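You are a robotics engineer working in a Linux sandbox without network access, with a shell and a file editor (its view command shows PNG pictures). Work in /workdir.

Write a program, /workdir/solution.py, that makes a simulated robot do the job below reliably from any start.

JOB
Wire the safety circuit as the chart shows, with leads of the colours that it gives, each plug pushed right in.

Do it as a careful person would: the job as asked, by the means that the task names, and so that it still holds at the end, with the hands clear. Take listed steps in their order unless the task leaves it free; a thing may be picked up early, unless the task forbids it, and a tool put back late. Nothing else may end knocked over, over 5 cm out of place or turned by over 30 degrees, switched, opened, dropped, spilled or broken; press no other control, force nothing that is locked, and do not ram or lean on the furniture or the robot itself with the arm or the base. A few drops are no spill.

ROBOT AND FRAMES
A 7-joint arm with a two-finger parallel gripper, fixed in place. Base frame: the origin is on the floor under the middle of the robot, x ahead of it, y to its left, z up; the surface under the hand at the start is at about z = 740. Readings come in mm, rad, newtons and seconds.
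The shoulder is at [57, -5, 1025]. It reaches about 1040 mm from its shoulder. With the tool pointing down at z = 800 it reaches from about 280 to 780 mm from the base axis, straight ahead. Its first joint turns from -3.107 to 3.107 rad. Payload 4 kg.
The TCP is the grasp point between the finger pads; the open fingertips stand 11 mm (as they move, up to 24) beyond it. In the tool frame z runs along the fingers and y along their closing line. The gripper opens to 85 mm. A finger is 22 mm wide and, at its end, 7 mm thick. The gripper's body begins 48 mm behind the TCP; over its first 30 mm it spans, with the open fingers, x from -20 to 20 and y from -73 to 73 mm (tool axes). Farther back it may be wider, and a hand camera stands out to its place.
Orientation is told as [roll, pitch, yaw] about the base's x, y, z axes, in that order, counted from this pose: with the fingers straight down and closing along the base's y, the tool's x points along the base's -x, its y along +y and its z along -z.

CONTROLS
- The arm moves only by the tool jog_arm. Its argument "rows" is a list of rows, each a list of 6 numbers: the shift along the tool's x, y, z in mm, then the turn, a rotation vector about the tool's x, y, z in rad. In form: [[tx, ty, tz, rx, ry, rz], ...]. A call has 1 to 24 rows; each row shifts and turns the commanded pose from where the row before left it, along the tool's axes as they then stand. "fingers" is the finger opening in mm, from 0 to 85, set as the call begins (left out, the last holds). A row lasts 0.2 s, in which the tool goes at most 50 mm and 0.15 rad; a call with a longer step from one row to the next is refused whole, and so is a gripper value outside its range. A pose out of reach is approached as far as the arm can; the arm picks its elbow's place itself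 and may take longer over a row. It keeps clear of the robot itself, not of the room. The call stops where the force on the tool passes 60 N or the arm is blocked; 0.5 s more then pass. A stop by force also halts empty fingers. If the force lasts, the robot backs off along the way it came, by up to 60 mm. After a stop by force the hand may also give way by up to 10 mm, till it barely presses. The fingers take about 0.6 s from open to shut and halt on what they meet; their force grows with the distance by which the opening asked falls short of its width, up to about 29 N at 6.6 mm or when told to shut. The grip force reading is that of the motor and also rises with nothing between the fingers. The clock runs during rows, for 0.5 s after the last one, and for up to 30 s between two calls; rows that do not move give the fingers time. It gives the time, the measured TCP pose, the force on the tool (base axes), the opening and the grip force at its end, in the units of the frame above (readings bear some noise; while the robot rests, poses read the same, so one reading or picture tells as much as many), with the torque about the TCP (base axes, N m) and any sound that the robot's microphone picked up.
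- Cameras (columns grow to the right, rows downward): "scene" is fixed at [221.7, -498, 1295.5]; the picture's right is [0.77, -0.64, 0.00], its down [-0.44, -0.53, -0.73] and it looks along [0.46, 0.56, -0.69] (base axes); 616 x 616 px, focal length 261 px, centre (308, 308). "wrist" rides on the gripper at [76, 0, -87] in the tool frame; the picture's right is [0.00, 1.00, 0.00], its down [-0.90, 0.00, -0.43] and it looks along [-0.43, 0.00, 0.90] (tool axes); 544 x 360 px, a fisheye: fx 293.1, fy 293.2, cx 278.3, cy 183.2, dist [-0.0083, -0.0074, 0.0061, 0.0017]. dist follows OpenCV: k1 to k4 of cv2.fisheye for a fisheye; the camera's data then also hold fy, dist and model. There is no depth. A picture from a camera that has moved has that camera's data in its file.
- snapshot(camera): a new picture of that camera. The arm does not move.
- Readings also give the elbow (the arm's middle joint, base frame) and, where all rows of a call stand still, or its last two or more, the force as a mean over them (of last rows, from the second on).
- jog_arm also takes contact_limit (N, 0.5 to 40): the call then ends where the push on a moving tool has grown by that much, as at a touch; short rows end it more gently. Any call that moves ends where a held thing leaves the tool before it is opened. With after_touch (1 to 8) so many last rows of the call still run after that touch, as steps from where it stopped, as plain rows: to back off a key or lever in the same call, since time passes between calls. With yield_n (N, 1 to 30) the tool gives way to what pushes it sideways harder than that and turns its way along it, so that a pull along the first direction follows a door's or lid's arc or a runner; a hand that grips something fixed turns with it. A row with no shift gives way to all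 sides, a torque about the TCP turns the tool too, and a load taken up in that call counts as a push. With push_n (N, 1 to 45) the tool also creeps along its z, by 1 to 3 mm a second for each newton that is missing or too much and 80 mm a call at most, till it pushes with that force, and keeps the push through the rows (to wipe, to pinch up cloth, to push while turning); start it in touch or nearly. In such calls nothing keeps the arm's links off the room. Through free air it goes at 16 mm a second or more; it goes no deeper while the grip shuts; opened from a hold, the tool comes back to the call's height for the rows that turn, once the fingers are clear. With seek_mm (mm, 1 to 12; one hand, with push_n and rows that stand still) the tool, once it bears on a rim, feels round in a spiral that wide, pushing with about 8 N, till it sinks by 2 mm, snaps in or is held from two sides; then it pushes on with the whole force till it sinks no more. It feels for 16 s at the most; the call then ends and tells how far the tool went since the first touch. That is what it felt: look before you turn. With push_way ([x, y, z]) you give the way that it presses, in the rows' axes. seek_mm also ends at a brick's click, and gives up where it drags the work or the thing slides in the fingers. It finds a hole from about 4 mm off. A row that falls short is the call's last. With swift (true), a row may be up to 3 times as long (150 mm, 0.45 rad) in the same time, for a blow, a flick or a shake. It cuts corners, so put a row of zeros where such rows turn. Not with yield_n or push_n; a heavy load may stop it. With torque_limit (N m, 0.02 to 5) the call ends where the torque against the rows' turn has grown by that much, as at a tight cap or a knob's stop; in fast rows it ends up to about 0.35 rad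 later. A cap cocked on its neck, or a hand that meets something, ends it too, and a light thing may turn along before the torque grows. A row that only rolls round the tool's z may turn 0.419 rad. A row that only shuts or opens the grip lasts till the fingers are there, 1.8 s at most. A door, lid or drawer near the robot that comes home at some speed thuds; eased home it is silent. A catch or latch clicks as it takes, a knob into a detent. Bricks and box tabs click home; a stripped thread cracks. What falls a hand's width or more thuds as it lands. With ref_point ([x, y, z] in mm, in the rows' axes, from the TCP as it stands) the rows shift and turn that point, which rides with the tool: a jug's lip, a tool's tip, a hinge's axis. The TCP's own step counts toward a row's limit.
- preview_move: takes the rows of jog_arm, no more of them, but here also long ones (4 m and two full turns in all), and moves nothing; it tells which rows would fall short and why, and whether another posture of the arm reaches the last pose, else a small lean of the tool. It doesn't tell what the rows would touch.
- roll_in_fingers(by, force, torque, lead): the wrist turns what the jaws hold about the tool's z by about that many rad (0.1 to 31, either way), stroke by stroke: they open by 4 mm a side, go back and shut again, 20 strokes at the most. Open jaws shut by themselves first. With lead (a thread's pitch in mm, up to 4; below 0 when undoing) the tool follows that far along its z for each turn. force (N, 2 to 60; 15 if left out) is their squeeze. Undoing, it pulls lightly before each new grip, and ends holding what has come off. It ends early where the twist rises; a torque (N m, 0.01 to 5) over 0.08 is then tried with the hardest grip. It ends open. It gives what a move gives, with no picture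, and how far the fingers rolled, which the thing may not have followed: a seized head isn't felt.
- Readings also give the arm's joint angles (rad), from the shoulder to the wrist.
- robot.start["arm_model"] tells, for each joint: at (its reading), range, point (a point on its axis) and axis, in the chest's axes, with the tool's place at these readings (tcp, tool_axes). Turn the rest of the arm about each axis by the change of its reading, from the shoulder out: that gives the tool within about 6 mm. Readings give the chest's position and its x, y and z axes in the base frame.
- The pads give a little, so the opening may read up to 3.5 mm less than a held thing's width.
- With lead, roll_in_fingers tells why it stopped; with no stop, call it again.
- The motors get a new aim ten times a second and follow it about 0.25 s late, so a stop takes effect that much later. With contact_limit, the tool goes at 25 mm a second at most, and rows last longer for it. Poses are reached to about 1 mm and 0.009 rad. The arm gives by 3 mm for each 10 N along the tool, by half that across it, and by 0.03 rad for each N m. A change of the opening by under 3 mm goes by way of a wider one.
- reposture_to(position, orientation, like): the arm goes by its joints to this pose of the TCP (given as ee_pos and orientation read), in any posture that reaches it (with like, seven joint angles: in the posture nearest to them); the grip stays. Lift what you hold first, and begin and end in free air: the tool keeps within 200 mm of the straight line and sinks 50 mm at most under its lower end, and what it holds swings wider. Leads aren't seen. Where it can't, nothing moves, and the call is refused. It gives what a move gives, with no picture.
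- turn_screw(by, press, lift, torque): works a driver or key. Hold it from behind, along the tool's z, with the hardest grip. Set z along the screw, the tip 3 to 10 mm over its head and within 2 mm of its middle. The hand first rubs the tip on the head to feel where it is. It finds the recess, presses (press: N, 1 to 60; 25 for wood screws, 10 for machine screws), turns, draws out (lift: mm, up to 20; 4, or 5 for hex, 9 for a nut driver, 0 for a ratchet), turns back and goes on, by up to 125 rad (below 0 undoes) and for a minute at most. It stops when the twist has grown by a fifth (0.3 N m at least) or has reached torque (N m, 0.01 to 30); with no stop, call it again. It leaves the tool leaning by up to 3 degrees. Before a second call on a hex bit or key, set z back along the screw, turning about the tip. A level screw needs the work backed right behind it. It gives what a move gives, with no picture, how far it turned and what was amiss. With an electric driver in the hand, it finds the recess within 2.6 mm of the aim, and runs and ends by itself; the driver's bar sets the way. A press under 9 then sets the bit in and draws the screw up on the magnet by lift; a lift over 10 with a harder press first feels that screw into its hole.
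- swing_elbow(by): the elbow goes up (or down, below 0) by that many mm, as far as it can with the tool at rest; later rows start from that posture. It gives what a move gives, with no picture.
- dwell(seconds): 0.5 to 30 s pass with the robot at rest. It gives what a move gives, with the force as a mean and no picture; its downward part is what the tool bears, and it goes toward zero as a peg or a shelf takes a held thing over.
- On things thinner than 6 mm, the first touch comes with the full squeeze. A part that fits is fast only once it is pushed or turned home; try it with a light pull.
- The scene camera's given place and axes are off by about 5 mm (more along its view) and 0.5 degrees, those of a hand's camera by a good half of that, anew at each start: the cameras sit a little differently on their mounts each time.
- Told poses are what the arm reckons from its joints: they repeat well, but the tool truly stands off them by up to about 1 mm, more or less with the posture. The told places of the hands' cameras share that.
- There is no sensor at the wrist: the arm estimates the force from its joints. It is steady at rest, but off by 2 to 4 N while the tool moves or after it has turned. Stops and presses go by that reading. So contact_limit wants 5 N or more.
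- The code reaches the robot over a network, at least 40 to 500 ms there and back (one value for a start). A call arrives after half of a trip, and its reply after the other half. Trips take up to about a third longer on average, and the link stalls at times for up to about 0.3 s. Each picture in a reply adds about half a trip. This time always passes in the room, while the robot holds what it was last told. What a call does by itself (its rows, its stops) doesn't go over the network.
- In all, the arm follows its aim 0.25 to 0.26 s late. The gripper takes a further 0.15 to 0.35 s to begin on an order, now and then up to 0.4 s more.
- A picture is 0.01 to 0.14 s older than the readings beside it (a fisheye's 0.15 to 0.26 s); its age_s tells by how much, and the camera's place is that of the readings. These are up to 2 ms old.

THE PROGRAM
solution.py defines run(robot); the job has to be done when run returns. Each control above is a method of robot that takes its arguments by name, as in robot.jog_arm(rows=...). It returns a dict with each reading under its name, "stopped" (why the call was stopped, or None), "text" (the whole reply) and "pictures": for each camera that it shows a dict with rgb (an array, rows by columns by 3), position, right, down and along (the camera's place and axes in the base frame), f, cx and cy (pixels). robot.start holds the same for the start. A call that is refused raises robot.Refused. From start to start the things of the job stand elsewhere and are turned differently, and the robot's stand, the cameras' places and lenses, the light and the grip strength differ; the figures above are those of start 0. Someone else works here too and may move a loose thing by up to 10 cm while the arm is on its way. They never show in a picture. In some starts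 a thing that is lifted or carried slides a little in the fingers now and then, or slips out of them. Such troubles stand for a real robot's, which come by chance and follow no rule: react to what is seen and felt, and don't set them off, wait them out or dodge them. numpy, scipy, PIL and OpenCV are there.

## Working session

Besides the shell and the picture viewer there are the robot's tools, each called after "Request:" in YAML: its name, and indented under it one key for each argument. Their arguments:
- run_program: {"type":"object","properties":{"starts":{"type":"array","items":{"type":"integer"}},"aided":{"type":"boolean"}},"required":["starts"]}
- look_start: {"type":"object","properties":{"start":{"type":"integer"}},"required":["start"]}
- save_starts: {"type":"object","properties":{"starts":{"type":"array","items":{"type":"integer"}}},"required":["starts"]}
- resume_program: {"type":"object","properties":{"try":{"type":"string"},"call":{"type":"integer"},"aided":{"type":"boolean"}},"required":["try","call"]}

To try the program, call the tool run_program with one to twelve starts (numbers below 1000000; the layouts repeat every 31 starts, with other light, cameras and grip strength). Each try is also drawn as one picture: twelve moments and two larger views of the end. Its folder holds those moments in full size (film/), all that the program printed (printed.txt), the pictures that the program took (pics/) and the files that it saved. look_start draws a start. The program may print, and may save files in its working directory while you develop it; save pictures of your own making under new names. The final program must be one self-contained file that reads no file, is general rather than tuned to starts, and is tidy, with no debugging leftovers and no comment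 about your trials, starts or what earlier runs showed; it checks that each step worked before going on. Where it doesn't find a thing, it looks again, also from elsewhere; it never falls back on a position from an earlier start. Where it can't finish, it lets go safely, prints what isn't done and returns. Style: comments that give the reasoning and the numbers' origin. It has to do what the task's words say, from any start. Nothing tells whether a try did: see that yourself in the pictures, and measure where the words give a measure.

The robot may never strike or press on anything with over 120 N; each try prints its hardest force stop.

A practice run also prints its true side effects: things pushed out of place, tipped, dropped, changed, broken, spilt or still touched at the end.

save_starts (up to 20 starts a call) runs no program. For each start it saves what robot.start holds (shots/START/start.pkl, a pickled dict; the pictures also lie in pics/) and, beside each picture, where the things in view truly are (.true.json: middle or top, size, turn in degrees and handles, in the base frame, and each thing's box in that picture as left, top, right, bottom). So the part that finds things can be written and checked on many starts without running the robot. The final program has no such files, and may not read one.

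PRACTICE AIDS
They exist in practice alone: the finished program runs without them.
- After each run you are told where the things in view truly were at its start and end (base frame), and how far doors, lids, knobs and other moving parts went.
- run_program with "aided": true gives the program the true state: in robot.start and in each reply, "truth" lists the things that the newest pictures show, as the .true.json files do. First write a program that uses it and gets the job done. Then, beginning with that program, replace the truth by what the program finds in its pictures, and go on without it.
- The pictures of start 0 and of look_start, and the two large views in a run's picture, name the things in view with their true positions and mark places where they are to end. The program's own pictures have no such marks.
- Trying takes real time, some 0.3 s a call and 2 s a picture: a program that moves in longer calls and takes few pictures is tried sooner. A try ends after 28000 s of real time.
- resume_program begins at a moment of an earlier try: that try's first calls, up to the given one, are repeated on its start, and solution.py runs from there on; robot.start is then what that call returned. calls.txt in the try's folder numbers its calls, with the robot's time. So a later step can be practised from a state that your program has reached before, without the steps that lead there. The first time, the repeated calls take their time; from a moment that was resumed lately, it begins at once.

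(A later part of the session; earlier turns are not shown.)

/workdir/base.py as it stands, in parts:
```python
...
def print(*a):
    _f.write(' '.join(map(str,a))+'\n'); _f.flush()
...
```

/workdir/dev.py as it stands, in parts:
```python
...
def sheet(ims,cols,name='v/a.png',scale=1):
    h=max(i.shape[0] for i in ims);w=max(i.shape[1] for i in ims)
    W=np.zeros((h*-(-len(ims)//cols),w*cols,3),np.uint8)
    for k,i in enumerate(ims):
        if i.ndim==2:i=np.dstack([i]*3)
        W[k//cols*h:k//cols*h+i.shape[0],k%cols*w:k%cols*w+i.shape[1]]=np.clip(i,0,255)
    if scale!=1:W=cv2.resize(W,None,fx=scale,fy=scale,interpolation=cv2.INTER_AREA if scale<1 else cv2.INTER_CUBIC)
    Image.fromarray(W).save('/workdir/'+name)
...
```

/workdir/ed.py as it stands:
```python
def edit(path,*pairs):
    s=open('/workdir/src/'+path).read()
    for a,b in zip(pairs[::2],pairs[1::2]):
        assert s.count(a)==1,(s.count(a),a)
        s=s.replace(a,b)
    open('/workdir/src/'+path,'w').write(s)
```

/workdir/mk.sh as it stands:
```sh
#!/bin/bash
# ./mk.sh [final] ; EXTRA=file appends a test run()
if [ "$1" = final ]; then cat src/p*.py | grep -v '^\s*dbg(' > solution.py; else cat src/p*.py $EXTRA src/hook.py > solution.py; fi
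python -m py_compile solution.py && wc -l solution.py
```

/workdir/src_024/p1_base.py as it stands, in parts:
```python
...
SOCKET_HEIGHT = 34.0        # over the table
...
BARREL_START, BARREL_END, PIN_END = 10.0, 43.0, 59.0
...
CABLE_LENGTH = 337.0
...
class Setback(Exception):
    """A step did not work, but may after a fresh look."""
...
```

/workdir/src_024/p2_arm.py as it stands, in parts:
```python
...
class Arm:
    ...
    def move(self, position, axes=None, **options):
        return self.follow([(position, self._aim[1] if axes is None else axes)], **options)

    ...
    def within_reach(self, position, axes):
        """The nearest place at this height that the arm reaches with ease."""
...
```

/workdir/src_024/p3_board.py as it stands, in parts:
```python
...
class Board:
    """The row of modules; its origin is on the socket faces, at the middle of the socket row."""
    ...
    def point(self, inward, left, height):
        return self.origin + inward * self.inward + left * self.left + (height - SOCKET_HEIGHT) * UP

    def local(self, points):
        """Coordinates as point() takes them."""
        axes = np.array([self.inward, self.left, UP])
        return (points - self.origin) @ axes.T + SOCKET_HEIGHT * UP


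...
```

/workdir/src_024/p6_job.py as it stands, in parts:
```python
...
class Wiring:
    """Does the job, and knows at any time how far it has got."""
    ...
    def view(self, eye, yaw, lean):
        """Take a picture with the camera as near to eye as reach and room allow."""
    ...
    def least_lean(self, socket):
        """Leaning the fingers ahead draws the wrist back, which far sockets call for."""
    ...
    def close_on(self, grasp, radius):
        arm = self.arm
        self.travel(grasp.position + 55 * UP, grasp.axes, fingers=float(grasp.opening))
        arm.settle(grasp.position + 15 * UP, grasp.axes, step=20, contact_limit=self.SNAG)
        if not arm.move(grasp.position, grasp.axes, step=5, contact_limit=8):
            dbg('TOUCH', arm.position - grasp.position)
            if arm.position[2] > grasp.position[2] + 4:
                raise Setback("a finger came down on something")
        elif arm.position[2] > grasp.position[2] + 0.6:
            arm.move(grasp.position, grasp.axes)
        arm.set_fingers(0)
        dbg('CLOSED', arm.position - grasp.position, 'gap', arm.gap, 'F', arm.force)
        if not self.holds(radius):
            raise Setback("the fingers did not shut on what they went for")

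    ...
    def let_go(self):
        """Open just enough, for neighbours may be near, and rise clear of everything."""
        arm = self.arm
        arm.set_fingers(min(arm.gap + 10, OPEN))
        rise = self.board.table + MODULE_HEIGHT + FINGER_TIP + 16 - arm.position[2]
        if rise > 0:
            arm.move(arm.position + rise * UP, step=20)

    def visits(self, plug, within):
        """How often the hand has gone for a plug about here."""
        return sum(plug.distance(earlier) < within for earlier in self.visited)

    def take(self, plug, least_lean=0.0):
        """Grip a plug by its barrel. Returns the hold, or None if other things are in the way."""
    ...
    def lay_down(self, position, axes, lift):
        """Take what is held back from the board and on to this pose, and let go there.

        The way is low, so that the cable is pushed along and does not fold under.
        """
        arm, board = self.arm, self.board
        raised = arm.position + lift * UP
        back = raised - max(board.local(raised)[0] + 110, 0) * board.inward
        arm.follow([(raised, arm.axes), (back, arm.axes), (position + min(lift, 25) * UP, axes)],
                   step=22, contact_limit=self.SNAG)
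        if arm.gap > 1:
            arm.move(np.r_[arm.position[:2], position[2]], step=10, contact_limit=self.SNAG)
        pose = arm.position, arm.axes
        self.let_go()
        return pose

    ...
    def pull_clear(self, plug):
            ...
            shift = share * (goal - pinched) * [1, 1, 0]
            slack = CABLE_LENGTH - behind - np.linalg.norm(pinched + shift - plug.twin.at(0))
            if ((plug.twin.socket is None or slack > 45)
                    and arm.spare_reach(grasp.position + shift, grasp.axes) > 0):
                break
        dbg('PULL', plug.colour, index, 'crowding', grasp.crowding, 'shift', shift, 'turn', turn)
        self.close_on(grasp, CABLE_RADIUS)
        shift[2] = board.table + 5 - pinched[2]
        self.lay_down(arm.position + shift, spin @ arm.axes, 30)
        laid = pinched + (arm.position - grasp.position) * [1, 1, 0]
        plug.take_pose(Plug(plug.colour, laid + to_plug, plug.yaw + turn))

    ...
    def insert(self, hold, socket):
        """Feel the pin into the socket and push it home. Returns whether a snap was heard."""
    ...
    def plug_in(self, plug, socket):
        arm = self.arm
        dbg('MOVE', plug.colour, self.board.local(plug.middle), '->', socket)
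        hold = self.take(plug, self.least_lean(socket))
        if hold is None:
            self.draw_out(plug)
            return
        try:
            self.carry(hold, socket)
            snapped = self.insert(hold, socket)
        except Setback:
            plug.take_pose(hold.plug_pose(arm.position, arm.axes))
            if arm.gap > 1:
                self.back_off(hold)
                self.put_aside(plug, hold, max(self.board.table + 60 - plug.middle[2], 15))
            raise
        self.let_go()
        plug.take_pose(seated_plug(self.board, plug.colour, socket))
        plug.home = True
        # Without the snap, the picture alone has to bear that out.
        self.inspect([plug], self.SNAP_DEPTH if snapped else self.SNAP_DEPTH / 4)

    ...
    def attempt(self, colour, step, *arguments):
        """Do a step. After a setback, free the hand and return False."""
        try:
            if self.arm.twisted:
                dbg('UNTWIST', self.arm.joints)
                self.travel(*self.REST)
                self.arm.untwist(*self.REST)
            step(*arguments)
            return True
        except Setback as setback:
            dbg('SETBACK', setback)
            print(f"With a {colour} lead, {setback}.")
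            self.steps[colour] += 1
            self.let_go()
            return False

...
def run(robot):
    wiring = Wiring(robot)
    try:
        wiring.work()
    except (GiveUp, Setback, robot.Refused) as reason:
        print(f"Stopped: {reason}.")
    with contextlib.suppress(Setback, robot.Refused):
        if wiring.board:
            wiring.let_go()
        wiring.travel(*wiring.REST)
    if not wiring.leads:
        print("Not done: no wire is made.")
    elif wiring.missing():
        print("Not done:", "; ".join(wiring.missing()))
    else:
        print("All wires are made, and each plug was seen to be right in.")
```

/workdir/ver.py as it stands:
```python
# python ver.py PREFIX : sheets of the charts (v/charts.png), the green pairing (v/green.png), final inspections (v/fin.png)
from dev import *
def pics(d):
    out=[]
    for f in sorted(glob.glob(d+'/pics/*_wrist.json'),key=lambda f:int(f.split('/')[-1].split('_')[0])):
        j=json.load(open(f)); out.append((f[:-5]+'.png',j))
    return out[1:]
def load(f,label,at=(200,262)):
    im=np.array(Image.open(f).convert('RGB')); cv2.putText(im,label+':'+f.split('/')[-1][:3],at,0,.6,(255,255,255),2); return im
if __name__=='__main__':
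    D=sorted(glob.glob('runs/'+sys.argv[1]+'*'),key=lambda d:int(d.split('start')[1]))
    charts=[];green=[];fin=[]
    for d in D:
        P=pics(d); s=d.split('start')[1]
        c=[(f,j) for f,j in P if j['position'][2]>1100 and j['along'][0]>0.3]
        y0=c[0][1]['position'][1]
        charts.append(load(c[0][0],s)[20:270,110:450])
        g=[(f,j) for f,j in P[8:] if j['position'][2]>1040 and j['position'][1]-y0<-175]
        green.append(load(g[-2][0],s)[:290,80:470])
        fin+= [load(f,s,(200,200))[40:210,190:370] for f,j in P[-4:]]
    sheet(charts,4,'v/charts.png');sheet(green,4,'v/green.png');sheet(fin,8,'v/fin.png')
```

View /workdir/runs/026_start632/film.png

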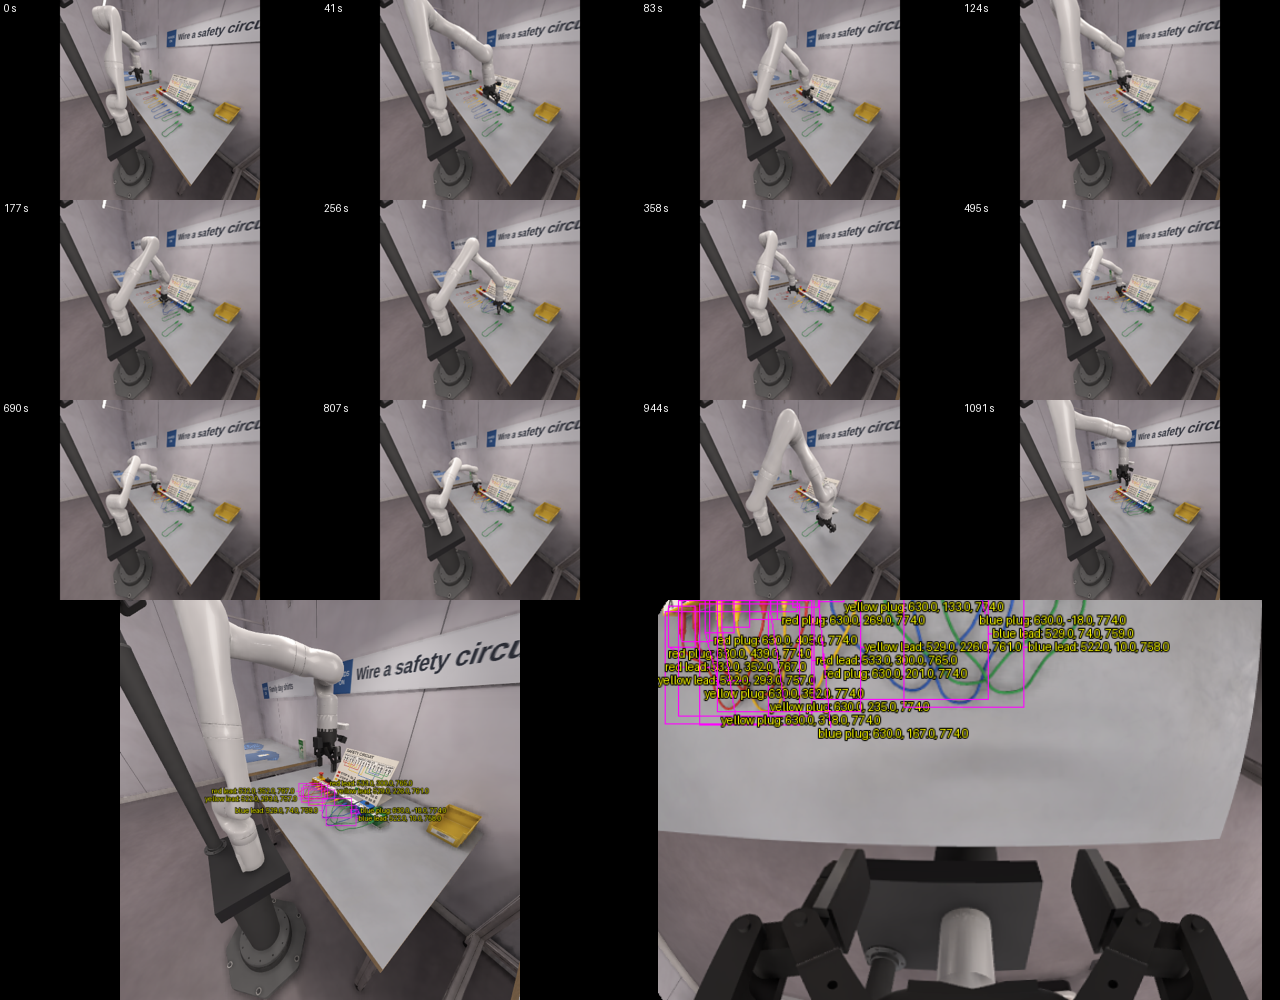

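```bash
cd /workdir && python - <<'E'
from ver import *
d='runs/026_start632/pics/'
sheet([load(d+'%03d_wrist.png'%i,'632',(20,340)) for i in (402,412,424,435,456,539,550,556,562,582,604,654)],3,'v/a.png')
E
sed -n '495,532p' runs/026_start632/calls.txt | tr '\n' ';'; ls runs/026_start632/pics | sed -n '1,3p'; ls runs/026_start632/pics | grep -c scene
```

```text
495 841.6 s jog_arm;496 843.0 s jog_arm;497 845.1 s jog_arm;498 849.3 s jog_arm;499 849.3 s snapshot;500 850.7 s jog_arm;501 851.6 s jog_arm;502 853.6 s jog_arm;503 855.4 s jog_arm;504 855.4 s snapshot;505 856.6 s jog_arm;506 857.5 s jog_arm;507 858.5 s jog_arm;508 860.4 s jog_arm;509 862.2 s jog_arm;510 862.3 s snapshot;511 863.8 s jog_arm;512 864.8 s jog_arm;513 865.7 s jog_arm;514 867.7 s jog_arm;515 869.9 s jog_arm;516 871.3 s jog_arm;517 872.6 s jog_arm;518 873.8 s jog_arm;519 875.6 s jog_arm;520 882.4 s jog_arm;521 884.9 s jog_arm;522 887.0 s jog_arm;523 888.8 s jog_arm;524 890.9 s jog_arm;525 891.6 s jog_arm;526 893.1 s jog_arm;527 894.5 s jog_arm;528 896.0 s jog_arm;529 896.1 s snapshot;530 900.0 s jog_arm;531 900.0 s snapshot;532 902.5 s jog_arm;000_scene.json
000_scene.png
000_wrist.json
2
```

View /workdir/v/a.png

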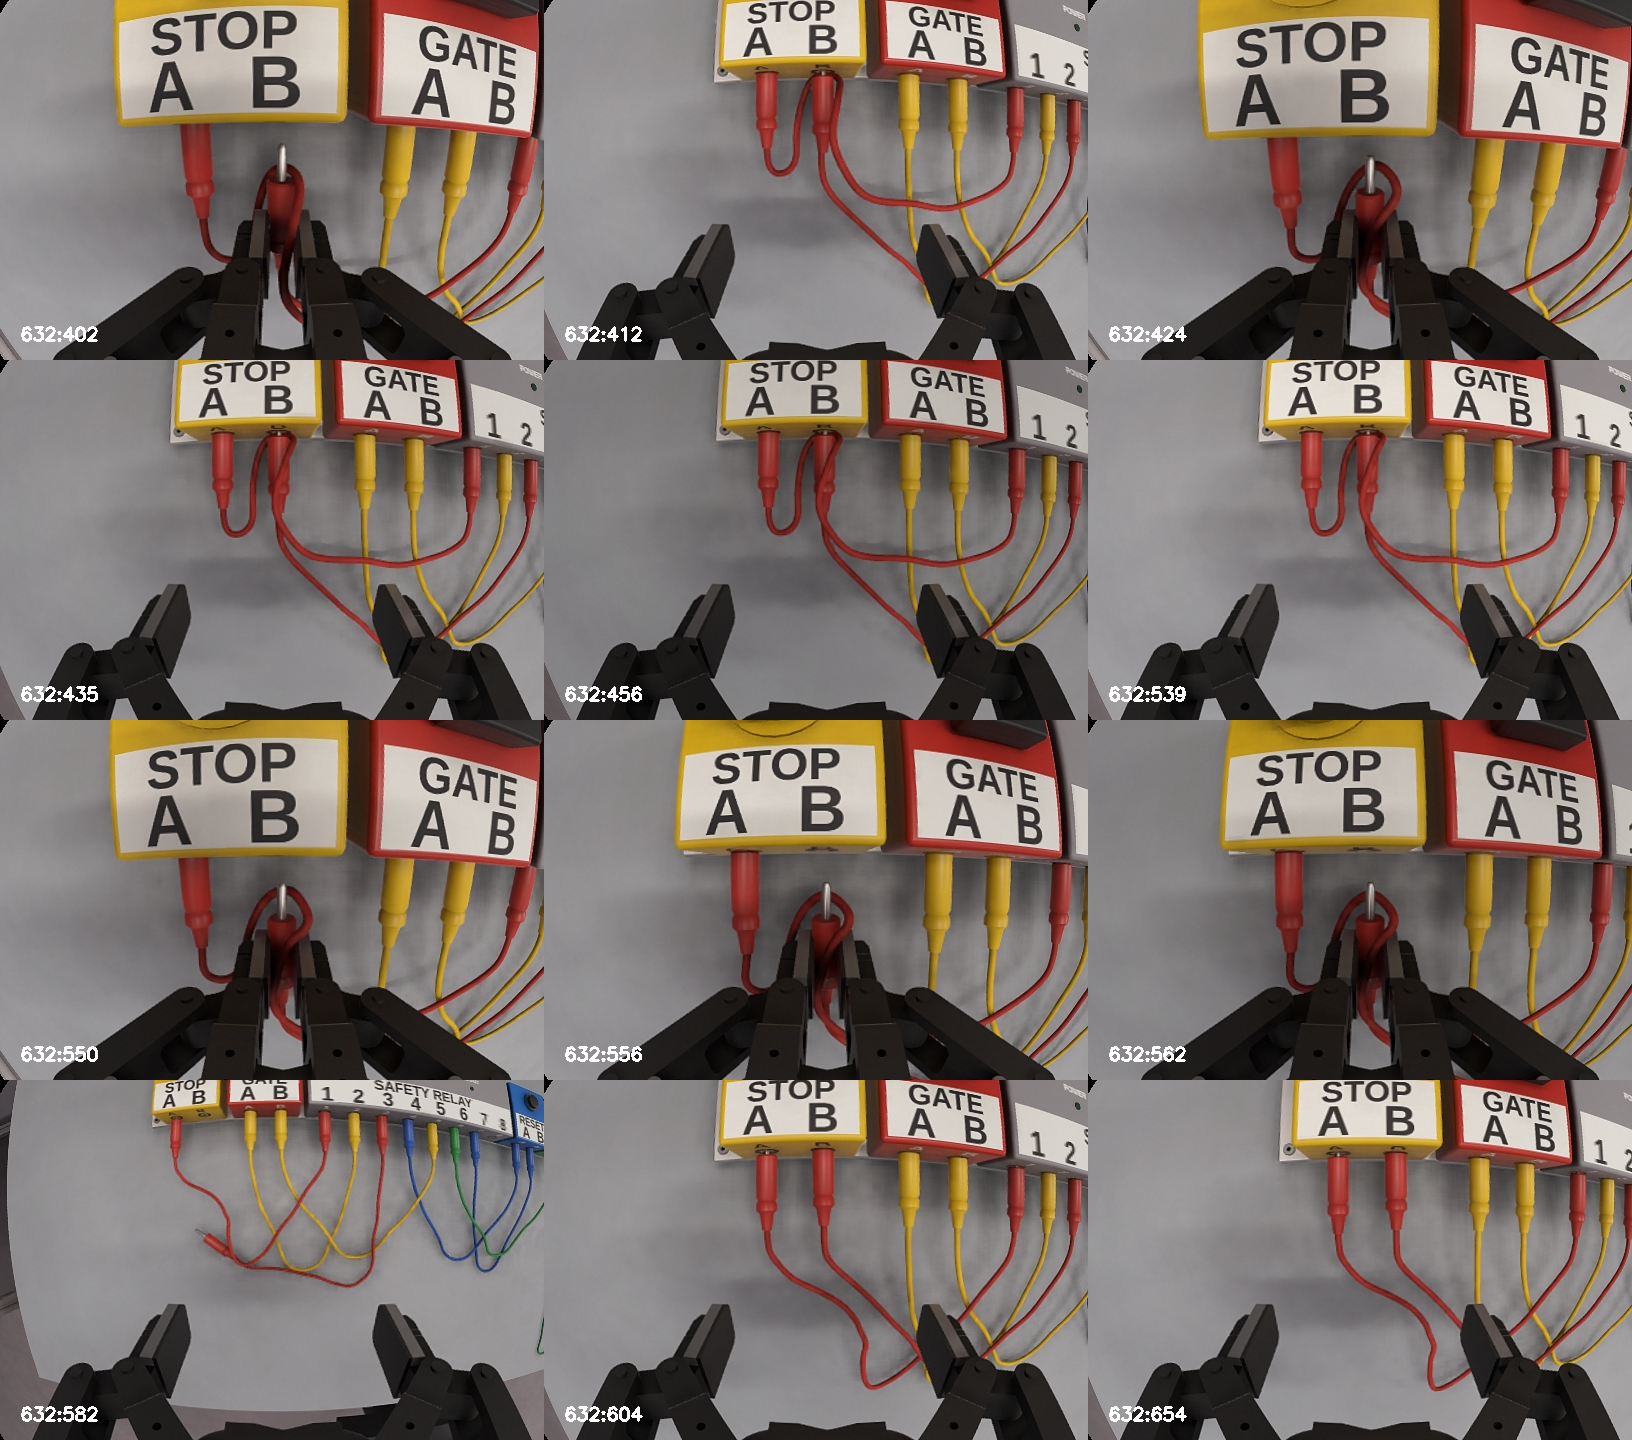

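```bash
cd /workdir && cat > solution.py <<'E'
def run(robot):
    print(robot.start["text"][:700])
    robot.snapshot(camera="wrist")
    robot.snapshot(camera="scene")
E
```

```text
(no output)
```

Request:
resume_program:
  try: "026_start632"
  call: 526

```text
start 632: the program ran to its end; ended at 893 s after 2 calls; force stops 1, the hardest at 71 N; side effects: none; picture: runs/027_start632/film.png
truly, at the start (base frame, mm): red lead middle [422.0, 550.0, 743.0]; red plug middle [536.0, 549.0, 746.0], turned -101.0 degrees; red plug middle [529.0, 509.0, 746.0], turned -101.0 degrees; red lead middle [459.0, 383.0, 743.0]; red plug middle [572.0, 404.0, 746.0], turned -89.0 degrees; red plug middle [572.0, 364.0, 746.0], turned -89.0 degrees; yellow lead middle [430.0, 296.0, 743.0]; yellow plug middle [540.0, 326.0, 746.0], turned -85.0 degrees; yellow plug middle [544.0, 286.0, 746.0], turned -85.0 degrees; yellow lead middle [431.0, 183.0, 743.0]; yellow plug middle [542.0, 213.0, 746.0], turned -86.0 degrees; yellow plug middle [545.0, 173.0, 746.0], turned -86.0 degrees; blue lead middle [428.0, 97.0, 743.0]; blue plug middle [540.0, 125.0, 746.0], turned -86.0 degrees; blue plug middle [543.0, 85.0, 746.0], turned -86.0 degrees; blue lead middle [402.0, -9.0, 743.0]
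truly, at the end (base frame, mm): red lead middle [531.0, 353.0, 771.0]; red plug middle [628.0, 439.0, 774.0], turned -90.0 degrees; red plug middle [630.0, 269.0, 774.0], turned -90.0 degrees; red lead middle [485.0, 251.0, 752.0]; red plug middle [491.0, 400.0, 746.0], turned -37.0 degrees; red plug middle [630.0, 201.0, 774.0], turned -90.0 degrees; yellow lead middle [522.0, 293.0, 758.0]; yellow plug middle [630.0, 352.0, 774.0], turned -90.0 degrees; yellow plug middle [630.0, 235.0, 774.0], turned -90.0 degrees; yellow lead middle [529.0, 226.0, 762.0]; yellow plug middle [630.0, 318.0, 774.0], turned -90.0 degrees; yellow plug middle [630.0, 133.0, 774.0], turned -90.0 degrees; blue lead middle [529.0, 74.0, 759.0]; blue plug middle [630.0, 167.0, 774.0], turned -89.0 degrees; blue plug middle [630.0, -18.0, 774.0], turned -90.0 degrees; blue lead middle [522.0, 10.0, 758.0]
time: 893.1
ee_pos: [506.8, 363.2, 929.2]
orientation: [-0.054, 0.354, -3.122]
ft_force: [-0.2, 0.0, 0.1]
moment: [-0.07, -0.02, 0.12]
finger_gap: 85.3
gripper_force: 1.1
joint angles: [1.264, 0.625, 0.766, 1.606, -0.368, 0.754, -0.41]
elbow: [142.0, 236.0, 1363.0]
joints allow a turn about the tool's z of: [3.142, -4.538]
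chest position: [-0.1, -0.1, 1024.7]
chest axes: [[1.0, 0.0, 0.0001], [0.0, 1.0, 0.0], [-0.0001, 0.0, 1.0]]
stops so far: 1, the hardest at 71 N
stopped in row 5: the force on the tool passed its limit at 71 N (the readings are from after the stop); the commanded pose is now the measured one
```

Request:
resume_program:
  try: "026_start632"
  call: 525

```text
start 632: the program ran to its end; ended at 892 s after 2 calls; force stops 0; side effects: sc red0 lead is still touched; picture: runs/028_start632/film.png
truly, at the start (base frame, mm): red lead middle [422.0, 550.0, 743.0]; red plug middle [536.0, 549.0, 746.0], turned -101.0 degrees; red plug middle [529.0, 509.0, 746.0], turned -101.0 degrees; red lead middle [459.0, 383.0, 743.0]; red plug middle [572.0, 404.0, 746.0], turned -89.0 degrees; red plug middle [572.0, 364.0, 746.0], turned -89.0 degrees; yellow lead middle [430.0, 296.0, 743.0]; yellow plug middle [540.0, 326.0, 746.0], turned -85.0 degrees; yellow plug middle [544.0, 286.0, 746.0], turned -85.0 degrees; yellow lead middle [431.0, 183.0, 743.0]; yellow plug middle [542.0, 213.0, 746.0], turned -86.0 degrees; yellow plug middle [545.0, 173.0, 746.0], turned -86.0 degrees; blue lead middle [428.0, 97.0, 743.0]; blue plug middle [540.0, 125.0, 746.0], turned -86.0 degrees; blue plug middle [543.0, 85.0, 746.0], turned -86.0 degrees; blue lead middle [402.0, -9.0, 743.0]
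truly, at the end (base frame, mm): red lead middle [534.0, 363.0, 799.0]; red plug middle [630.0, 439.0, 774.0], turned -90.0 degrees; red plug middle [630.0, 270.0, 774.0], turned -92.0 degrees; red lead middle [485.0, 251.0, 752.0]; red plug middle [491.0, 400.0, 746.0], turned -36.0 degrees; red plug middle [630.0, 201.0, 774.0], turned -90.0 degrees; yellow lead middle [522.0, 293.0, 758.0]; yellow plug middle [630.0, 352.0, 774.0], turned -90.0 degrees; yellow plug middle [630.0, 235.0, 774.0], turned -90.0 degrees; yellow lead middle [529.0, 226.0, 762.0]; yellow plug middle [630.0, 318.0, 774.0], turned -90.0 degrees; yellow plug middle [630.0, 133.0, 774.0], turned -90.0 degrees; blue lead middle [529.0, 74.0, 759.0]; blue plug middle [630.0, 167.0, 774.0], turned -89.0 degrees; blue plug middle [630.0, -18.0, 774.0], turned -90.0 degrees; blue lead middle [522.0, 10.0, 758.0]
time: 891.6
ee_pos: [485.7, 396.7, 839.1]
orientation: [0.005, 0.312, 3.135]
ft_force: [1.0, -1.4, -0.7]
moment: [-0.03, -0.14, 0.12]
finger_gap: 32.3
gripper_force: 0.0
joint angles: [1.306, 0.824, 0.74, 1.574, -0.449, 0.714, -0.499]
elbow: [149.0, 299.0, 1308.0]
joints allow a turn about the tool's z of: [2.967, -4.712]
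chest position: [-0.0, 0.0, 1024.7]
chest axes: [[1.0, 0.0, 0.0], [0.0, 1.0, 0.0], [0.0, 0.0, 1.0]]
```

```bash
cd /workdir && python - <<'E'
from ver import *
L=[]
for r in ('028','027'):
    fs=sorted(glob.glob('runs/%s_start632/pics/*_wrist.png'%r)); print(fs[-2:])
    L.append(load(fs[-1],r,(20,340)))
d='runs/026_start632/pics/'
L+=[load(d+'%03d_wrist.png'%i,'632',(20,340)) for i in (386,388,390,392)]
sheet(L,3,'v/a.png')
E
```

```text
['runs/028_start632/pics/579_wrist.png']
['runs/027_start632/pics/580_wrist.png']
```

View /workdir/v/a.png

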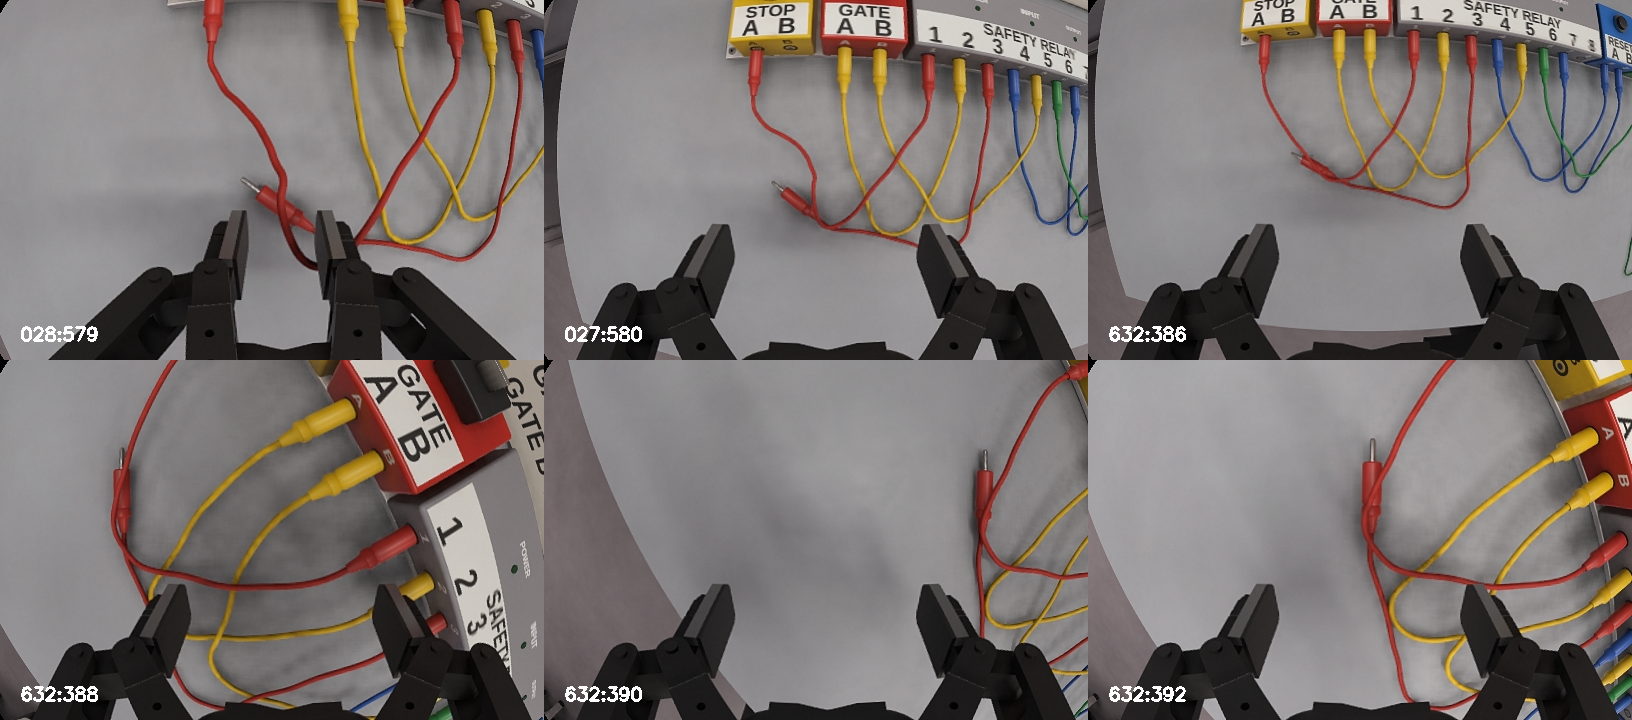

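```bash
cd /workdir && python - <<'E'
from ed import edit
edit('p6_job.py',
'''    def visits(self, plug, within):
''','''    def come_away(self):
        """Let go, and rise slowly out of the cables' reach: one may be hooked round a finger."""
        arm, board = self.arm, self.board
        self.let_go()
        high = [-np.inf, -np.inf, board.table + SOCKET_HEIGHT + CABLE_LENGTH / 2]
        for _ in range(3):
            goal = arm.within_reach(np.maximum(arm.position, high), arm.axes)
            if arm.move(goal, step=20, contact_limit=self.SNAG):
                return
            # Nearer to its plugs, a made wire goes slack and drops off.
            slack = np.clip(-BARREL_END - board.local(arm.position)[0], 0, 50)
            arm.move(arm.position + slack * board.inward, step=10)

    def visits(self, plug, within):
''',
'''        pose = arm.position, arm.axes
        self.let_go()
''','''        pose = arm.position, arm.axes
        self.come_away()
''',
'''        self.lay_down(arm.position + shift, spin @ arm.axes, 30)
        laid = pinched + (arm.position - grasp.position) * [1, 1, 0]
''','''        position, _ = self.lay_down(arm.position + shift, spin @ arm.axes, 30)
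        laid = pinched + (position - grasp.position) * [1, 1, 0]
''',
'''            self.steps[colour] += 1
            self.let_go()
''','''            self.steps[colour] += 1
            self.come_away()
''',
'''            wiring.let_go()
''','''            wiring.come_away()
''',
'''        arm = self.arm
        hold = self.take(plug, self.least_lean(socket))
''','''        arm, second_push = self.arm, plug.socket == socket
        hold = self.take(plug, self.least_lean(socket))
''',
'''            snapped = self.insert(hold, socket)
''','''            snapped = self.insert(hold, socket)
            # A cable that came along may be trapped before the barrel. On the table it falls off.
            if second_push and not snapped:
                raise Setback("something keeps the plug from going home")
''')
E
grep -n "def plug_in" -A32 src/p6_job.py; cat src/hook.py; cat > probe2.py <<'E'

def run(robot):
    class R:
        Refused=robot.Refused
        def __init__(s):
            s.start=dict(robot.start)
            s.start.setdefault("arm_model",{"point":[[0,0,0],[57,-5,0]]})
            s.start["pictures"]=robot.snapshot(camera="wrist")["pictures"]
        def jog_arm(s,**k):
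            r=robot.jog_arm(**k); print(r["time"],r["ee_pos"],r["ft_force"],r["stopped"]); robot.snapshot(camera="wrist"); return r
        def snapshot(s,**k): return robot.snapshot(**k)
    w=Wiring(R())
    w.board=Board([643.5,150,774],0)
    w.arm.gap-=10
    w.come_away()
    w.view(w.board.point(-110,170,350),0,0.25)
E
cat src/p*.py probe2.py | grep -v '^\s*dbg(' > solution.py
```

```text
484:    def plug_in(self, plug, socket):
485-        arm = self.arm
486-        dbg('MOVE', plug.colour, self.board.local(plug.middle), '->', socket)
487-        hold = self.take(plug, self.least_lean(socket))
488-        if hold is None:
489-            self.draw_out(plug)
490-            return
491-        try:
492-            self.carry(hold, socket)
493-            snapped = self.insert(hold, socket)
494-        except Setback:
495-            plug.take_pose(hold.plug_pose(arm.position, arm.axes))
496-            if arm.gap > 1:
497-                self.back_off(hold)
498-                self.put_aside(plug, hold, max(self.board.table + 60 - plug.middle[2], 15))
499-            raise
500-        self.let_go()
501-        plug.take_pose(seated_plug(self.board, plug.colour, socket))
502-        plug.home = True
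503-        # Without the snap, the picture alone has to bear that out.
504-        self.inspect([plug], self.SNAP_DEPTH if snapped else self.SNAP_DEPTH / 4)
505-
506-    # ---- the order of work
507-
508-    def under(self, wire, plug):
509-        """Whether a loose plug lies inside the loop that this wire will make, or too near it.
510-
511-        The cable leaves the sockets straight, and then curves in to meet itself 200 from the board.
512-        """
513-        inward, left, _ = self.board.local(plug.middle)
514-        ends = SOCKET_LEFT[list(wire)]
515-        half_width = np.ptp(ends) * np.interp(-inward, [70, 100, 130, 180], [0.48, 0.41, 0.31, 0.1])
516-        return inward > -205 and abs(left - ends.mean()) < half_width + 24


# ===== development hook
import pickle as _pk, time as _tm
_log = open('log.txt', 'w'); _rec = open('rec.pkl', 'wb'); _now = [0, 0]
def dbg(*a):
    _log.write('[%d %.0f] ' % tuple(_now) + ' '.join(str(np.round(x, 2).tolist()) if isinstance(x, (np.ndarray, float, np.floating)) else str(x) for x in a) + '\n'); _log.flush()
class _Spy:
    def __init__(s, r):
        s._r = r; s.start = r.start; s.Refused = r.Refused
        _pk.dump(('start', {}, dict(r.start)), _rec)
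    def __getattr__(s, n):
        def f(**k):
            try: r = getattr(s._r, n)(**k)
            except s.Refused as e:
                dbg('REFUSED', n, e); _now[0] += 1; _pk.dump((n, k, {'refused': str(e)}), _rec); raise
            _now[0] += 1; _now[1] = r.get('time', _now[1])
            _pk.dump((n, k, dict(r)), _rec); _rec.flush()
            if 'ee_pos' in r:
                dbg('  .', n[:3], len(k.get('rows', [])), {a: b for a, b in k.items() if a not in ('rows', 'like')} or '', r['ee_pos'], r['orientation'], 'F', r['ft_force'], 'g', r['finger_gap'], 'j7', r['joint angles'][6], r.get('heard') or '', r['stopped'] or '')
            return r
        return f
_run = run
def run(robot):
    t = _tm.time(); c = _tm.process_time()
    _run(_Spy(robot))
    dbg('END real', _tm.time() - t, 'cpu', _tm.process_time() - c)Traceback (most recent call last):
  File "<stdin>", line 2, in <module>
  File "/workdir/ed.py", line 4, in edit
    assert s.count(a)==1,(s.count(a),a)
           ^^^^^^^^^^^^^
AssertionError: (0, '        arm = self.arm\n        hold = self.take(plug, self.least_lean(socket))\n')
```

Request:
resume_program:
  try: "026_start632"
  call: 525

```text
start 632: the program crashed; ended at 892 s after 1 calls; force stops 0; side effects: sc red0 lead is still touched; picture: runs/029_start632/film.png
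truly, at the start (base frame, mm): red lead middle [422.0, 550.0, 743.0]; red plug middle [536.0, 549.0, 746.0], turned -101.0 degrees; red plug middle [529.0, 509.0, 746.0], turned -101.0 degrees; red lead middle [459.0, 383.0, 743.0]; red plug middle [572.0, 404.0, 746.0], turned -89.0 degrees; red plug middle [572.0, 364.0, 746.0], turned -89.0 degrees; yellow lead middle [430.0, 296.0, 743.0]; yellow plug middle [540.0, 326.0, 746.0], turned -85.0 degrees; yellow plug middle [544.0, 286.0, 746.0], turned -85.0 degrees; yellow lead middle [431.0, 183.0, 743.0]; yellow plug middle [542.0, 213.0, 746.0], turned -86.0 degrees; yellow plug middle [545.0, 173.0, 746.0], turned -86.0 degrees; blue lead middle [428.0, 97.0, 743.0]; blue plug middle [540.0, 125.0, 746.0], turned -86.0 degrees; blue plug middle [543.0, 85.0, 746.0], turned -86.0 degrees; blue lead middle [402.0, -9.0, 743.0]
truly, at the end (base frame, mm): red lead middle [534.0, 363.0, 799.0]; red plug middle [630.0, 439.0, 774.0], turned -90.0 degrees; red plug middle [630.0, 270.0, 774.0], turned -92.0 degrees; red lead middle [485.0, 251.0, 752.0]; red plug middle [491.0, 400.0, 746.0], turned -36.0 degrees; red plug middle [630.0, 201.0, 774.0], turned -90.0 degrees; yellow lead middle [522.0, 293.0, 758.0]; yellow plug middle [630.0, 352.0, 774.0], turned -90.0 degrees; yellow plug middle [630.0, 235.0, 774.0], turned -90.0 degrees; yellow lead middle [529.0, 226.0, 762.0]; yellow plug middle [630.0, 318.0, 774.0], turned -90.0 degrees; yellow plug middle [630.0, 133.0, 774.0], turned -90.0 degrees; blue lead middle [529.0, 74.0, 759.0]; blue plug middle [630.0, 167.0, 774.0], turned -89.0 degrees; blue plug middle [630.0, -18.0, 774.0], turned -90.0 degrees; blue lead middle [522.0, 10.0, 758.0]
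Traceback (most recent call last):
  File "solution.py", line 1703, in run
    w.come_away()
    ^^^^^^^^^^^
AttributeError: 'Wiring' object has no attribute 'come_away'. Did you mean: 'move_away'?
```

```bash
cd /workdir && python - <<'E'
from ed import edit
edit('p6_job.py',
'''    def visits(self, plug, within):
''','''    def come_away(self):
        """Let go, and rise slowly out of the cables' reach: one may be hooked round a finger."""
        arm, board = self.arm, self.board
        self.let_go()
        high = [-np.inf, -np.inf, board.table + SOCKET_HEIGHT + CABLE_LENGTH / 2]
        for _ in range(3):
            goal = arm.within_reach(np.maximum(arm.position, high), arm.axes)
            if arm.move(goal, step=20, contact_limit=self.SNAG):
                return
            # Nearer to its plugs, a made wire goes slack and drops off.
            slack = np.clip(-BARREL_END - board.local(arm.position)[0], 0, 50)
            arm.move(arm.position + slack * board.inward, step=10)

    def visits(self, plug, within):
''',
'''        pose = arm.position, arm.axes
        self.let_go()
''','''        pose = arm.position, arm.axes
        self.come_away()
''',
'''        self.lay_down(arm.position + shift, spin @ arm.axes, 30)
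        laid = pinched + (arm.position - grasp.position) * [1, 1, 0]
''','''        position, _ = self.lay_down(arm.position + shift, spin @ arm.axes, 30)
        laid = pinched + (position - grasp.position) * [1, 1, 0]
''',
'''            self.steps[colour] += 1
            self.let_go()
''','''            self.steps[colour] += 1
            self.come_away()
''',
'''            wiring.let_go()
''','''            wiring.come_away()
''',
'''        arm = self.arm
        dbg('MOVE',''','''        arm, second_push = self.arm, plug.socket == socket
        dbg('MOVE',''',
'''            snapped = self.insert(hold, socket)
''','''            snapped = self.insert(hold, socket)
            # A cable that came along may be trapped before the barrel. On the table it falls off.
            if second_push and not snapped:
                raise Setback("something keeps the plug from going home")
''')
E
cat src/p*.py probe2.py | grep -v '^\s*dbg(' > solution.py; grep -c come_away solution.py
```

```text
5
```

Request:
resume_program:
  try: "026_start632"
  call: 525

```text
start 632: the program ran to its end; ended at 903 s after 14 calls; force stops 0; side effects: none; picture: runs/030_start632/film.png
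truly, at the start (base frame, mm): red lead middle [422.0, 550.0, 743.0]; red plug middle [536.0, 549.0, 746.0], turned -101.0 degrees; red plug middle [529.0, 509.0, 746.0], turned -101.0 degrees; red lead middle [459.0, 383.0, 743.0]; red plug middle [572.0, 404.0, 746.0], turned -89.0 degrees; red plug middle [572.0, 364.0, 746.0], turned -89.0 degrees; yellow lead middle [430.0, 296.0, 743.0]; yellow plug middle [540.0, 326.0, 746.0], turned -85.0 degrees; yellow plug middle [544.0, 286.0, 746.0], turned -85.0 degrees; yellow lead middle [431.0, 183.0, 743.0]; yellow plug middle [542.0, 213.0, 746.0], turned -86.0 degrees; yellow plug middle [545.0, 173.0, 746.0], turned -86.0 degrees; blue lead middle [428.0, 97.0, 743.0]; blue plug middle [540.0, 125.0, 746.0], turned -86.0 degrees; blue plug middle [543.0, 85.0, 746.0], turned -86.0 degrees; blue lead middle [402.0, -9.0, 743.0]
truly, at the end (base frame, mm): red lead middle [533.0, 356.0, 775.0]; red plug middle [630.0, 439.0, 774.0], turned -89.0 degrees; red plug middle [630.0, 270.0, 774.0], turned -91.0 degrees; red lead middle [485.0, 251.0, 752.0]; red plug middle [491.0, 400.0, 746.0], turned -36.0 degrees; red plug middle [630.0, 201.0, 774.0], turned -90.0 degrees; yellow lead middle [522.0, 293.0, 758.0]; yellow plug middle [630.0, 352.0, 774.0], turned -90.0 degrees; yellow plug middle [630.0, 235.0, 774.0], turned -90.0 degrees; yellow lead middle [529.0, 226.0, 762.0]; yellow plug middle [630.0, 318.0, 774.0], turned -90.0 degrees; yellow plug middle [630.0, 133.0, 774.0], turned -90.0 degrees; blue lead middle [529.0, 74.0, 759.0]; blue plug middle [630.0, 167.0, 774.0], turned -89.0 degrees; blue plug middle [630.0, -18.0, 774.0], turned -90.0 degrees; blue lead middle [522.0, 10.0, 758.0]
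892.7 [485.7, 396.7, 838.9] [1.1, -1.4, -1.0] None
893.6 [485.8, 396.7, 840.1] [1.5, -1.7, -0.9] None
895.7 [490.7, 393.4, 863.9] [5.2, -1.4, -3.3] stopped in row 3: the force on the tool changed by as much as was asked; the commanded pose now lies on the row's line, as far along as the tool got
897.5 [538.5, 394.8, 864.6] [0.6, 0.2, -0.1] None
901.4 [538.2, 394.0, 942.6] [0.8, -0.8, 0.1] None
903.3 [481.2, 319.9, 987.4] [0.8, 0.1, 0.4] None
```

```bash
cd /workdir && ./mk.sh && python ver.py 026
```

```text
1753 solution.py
```

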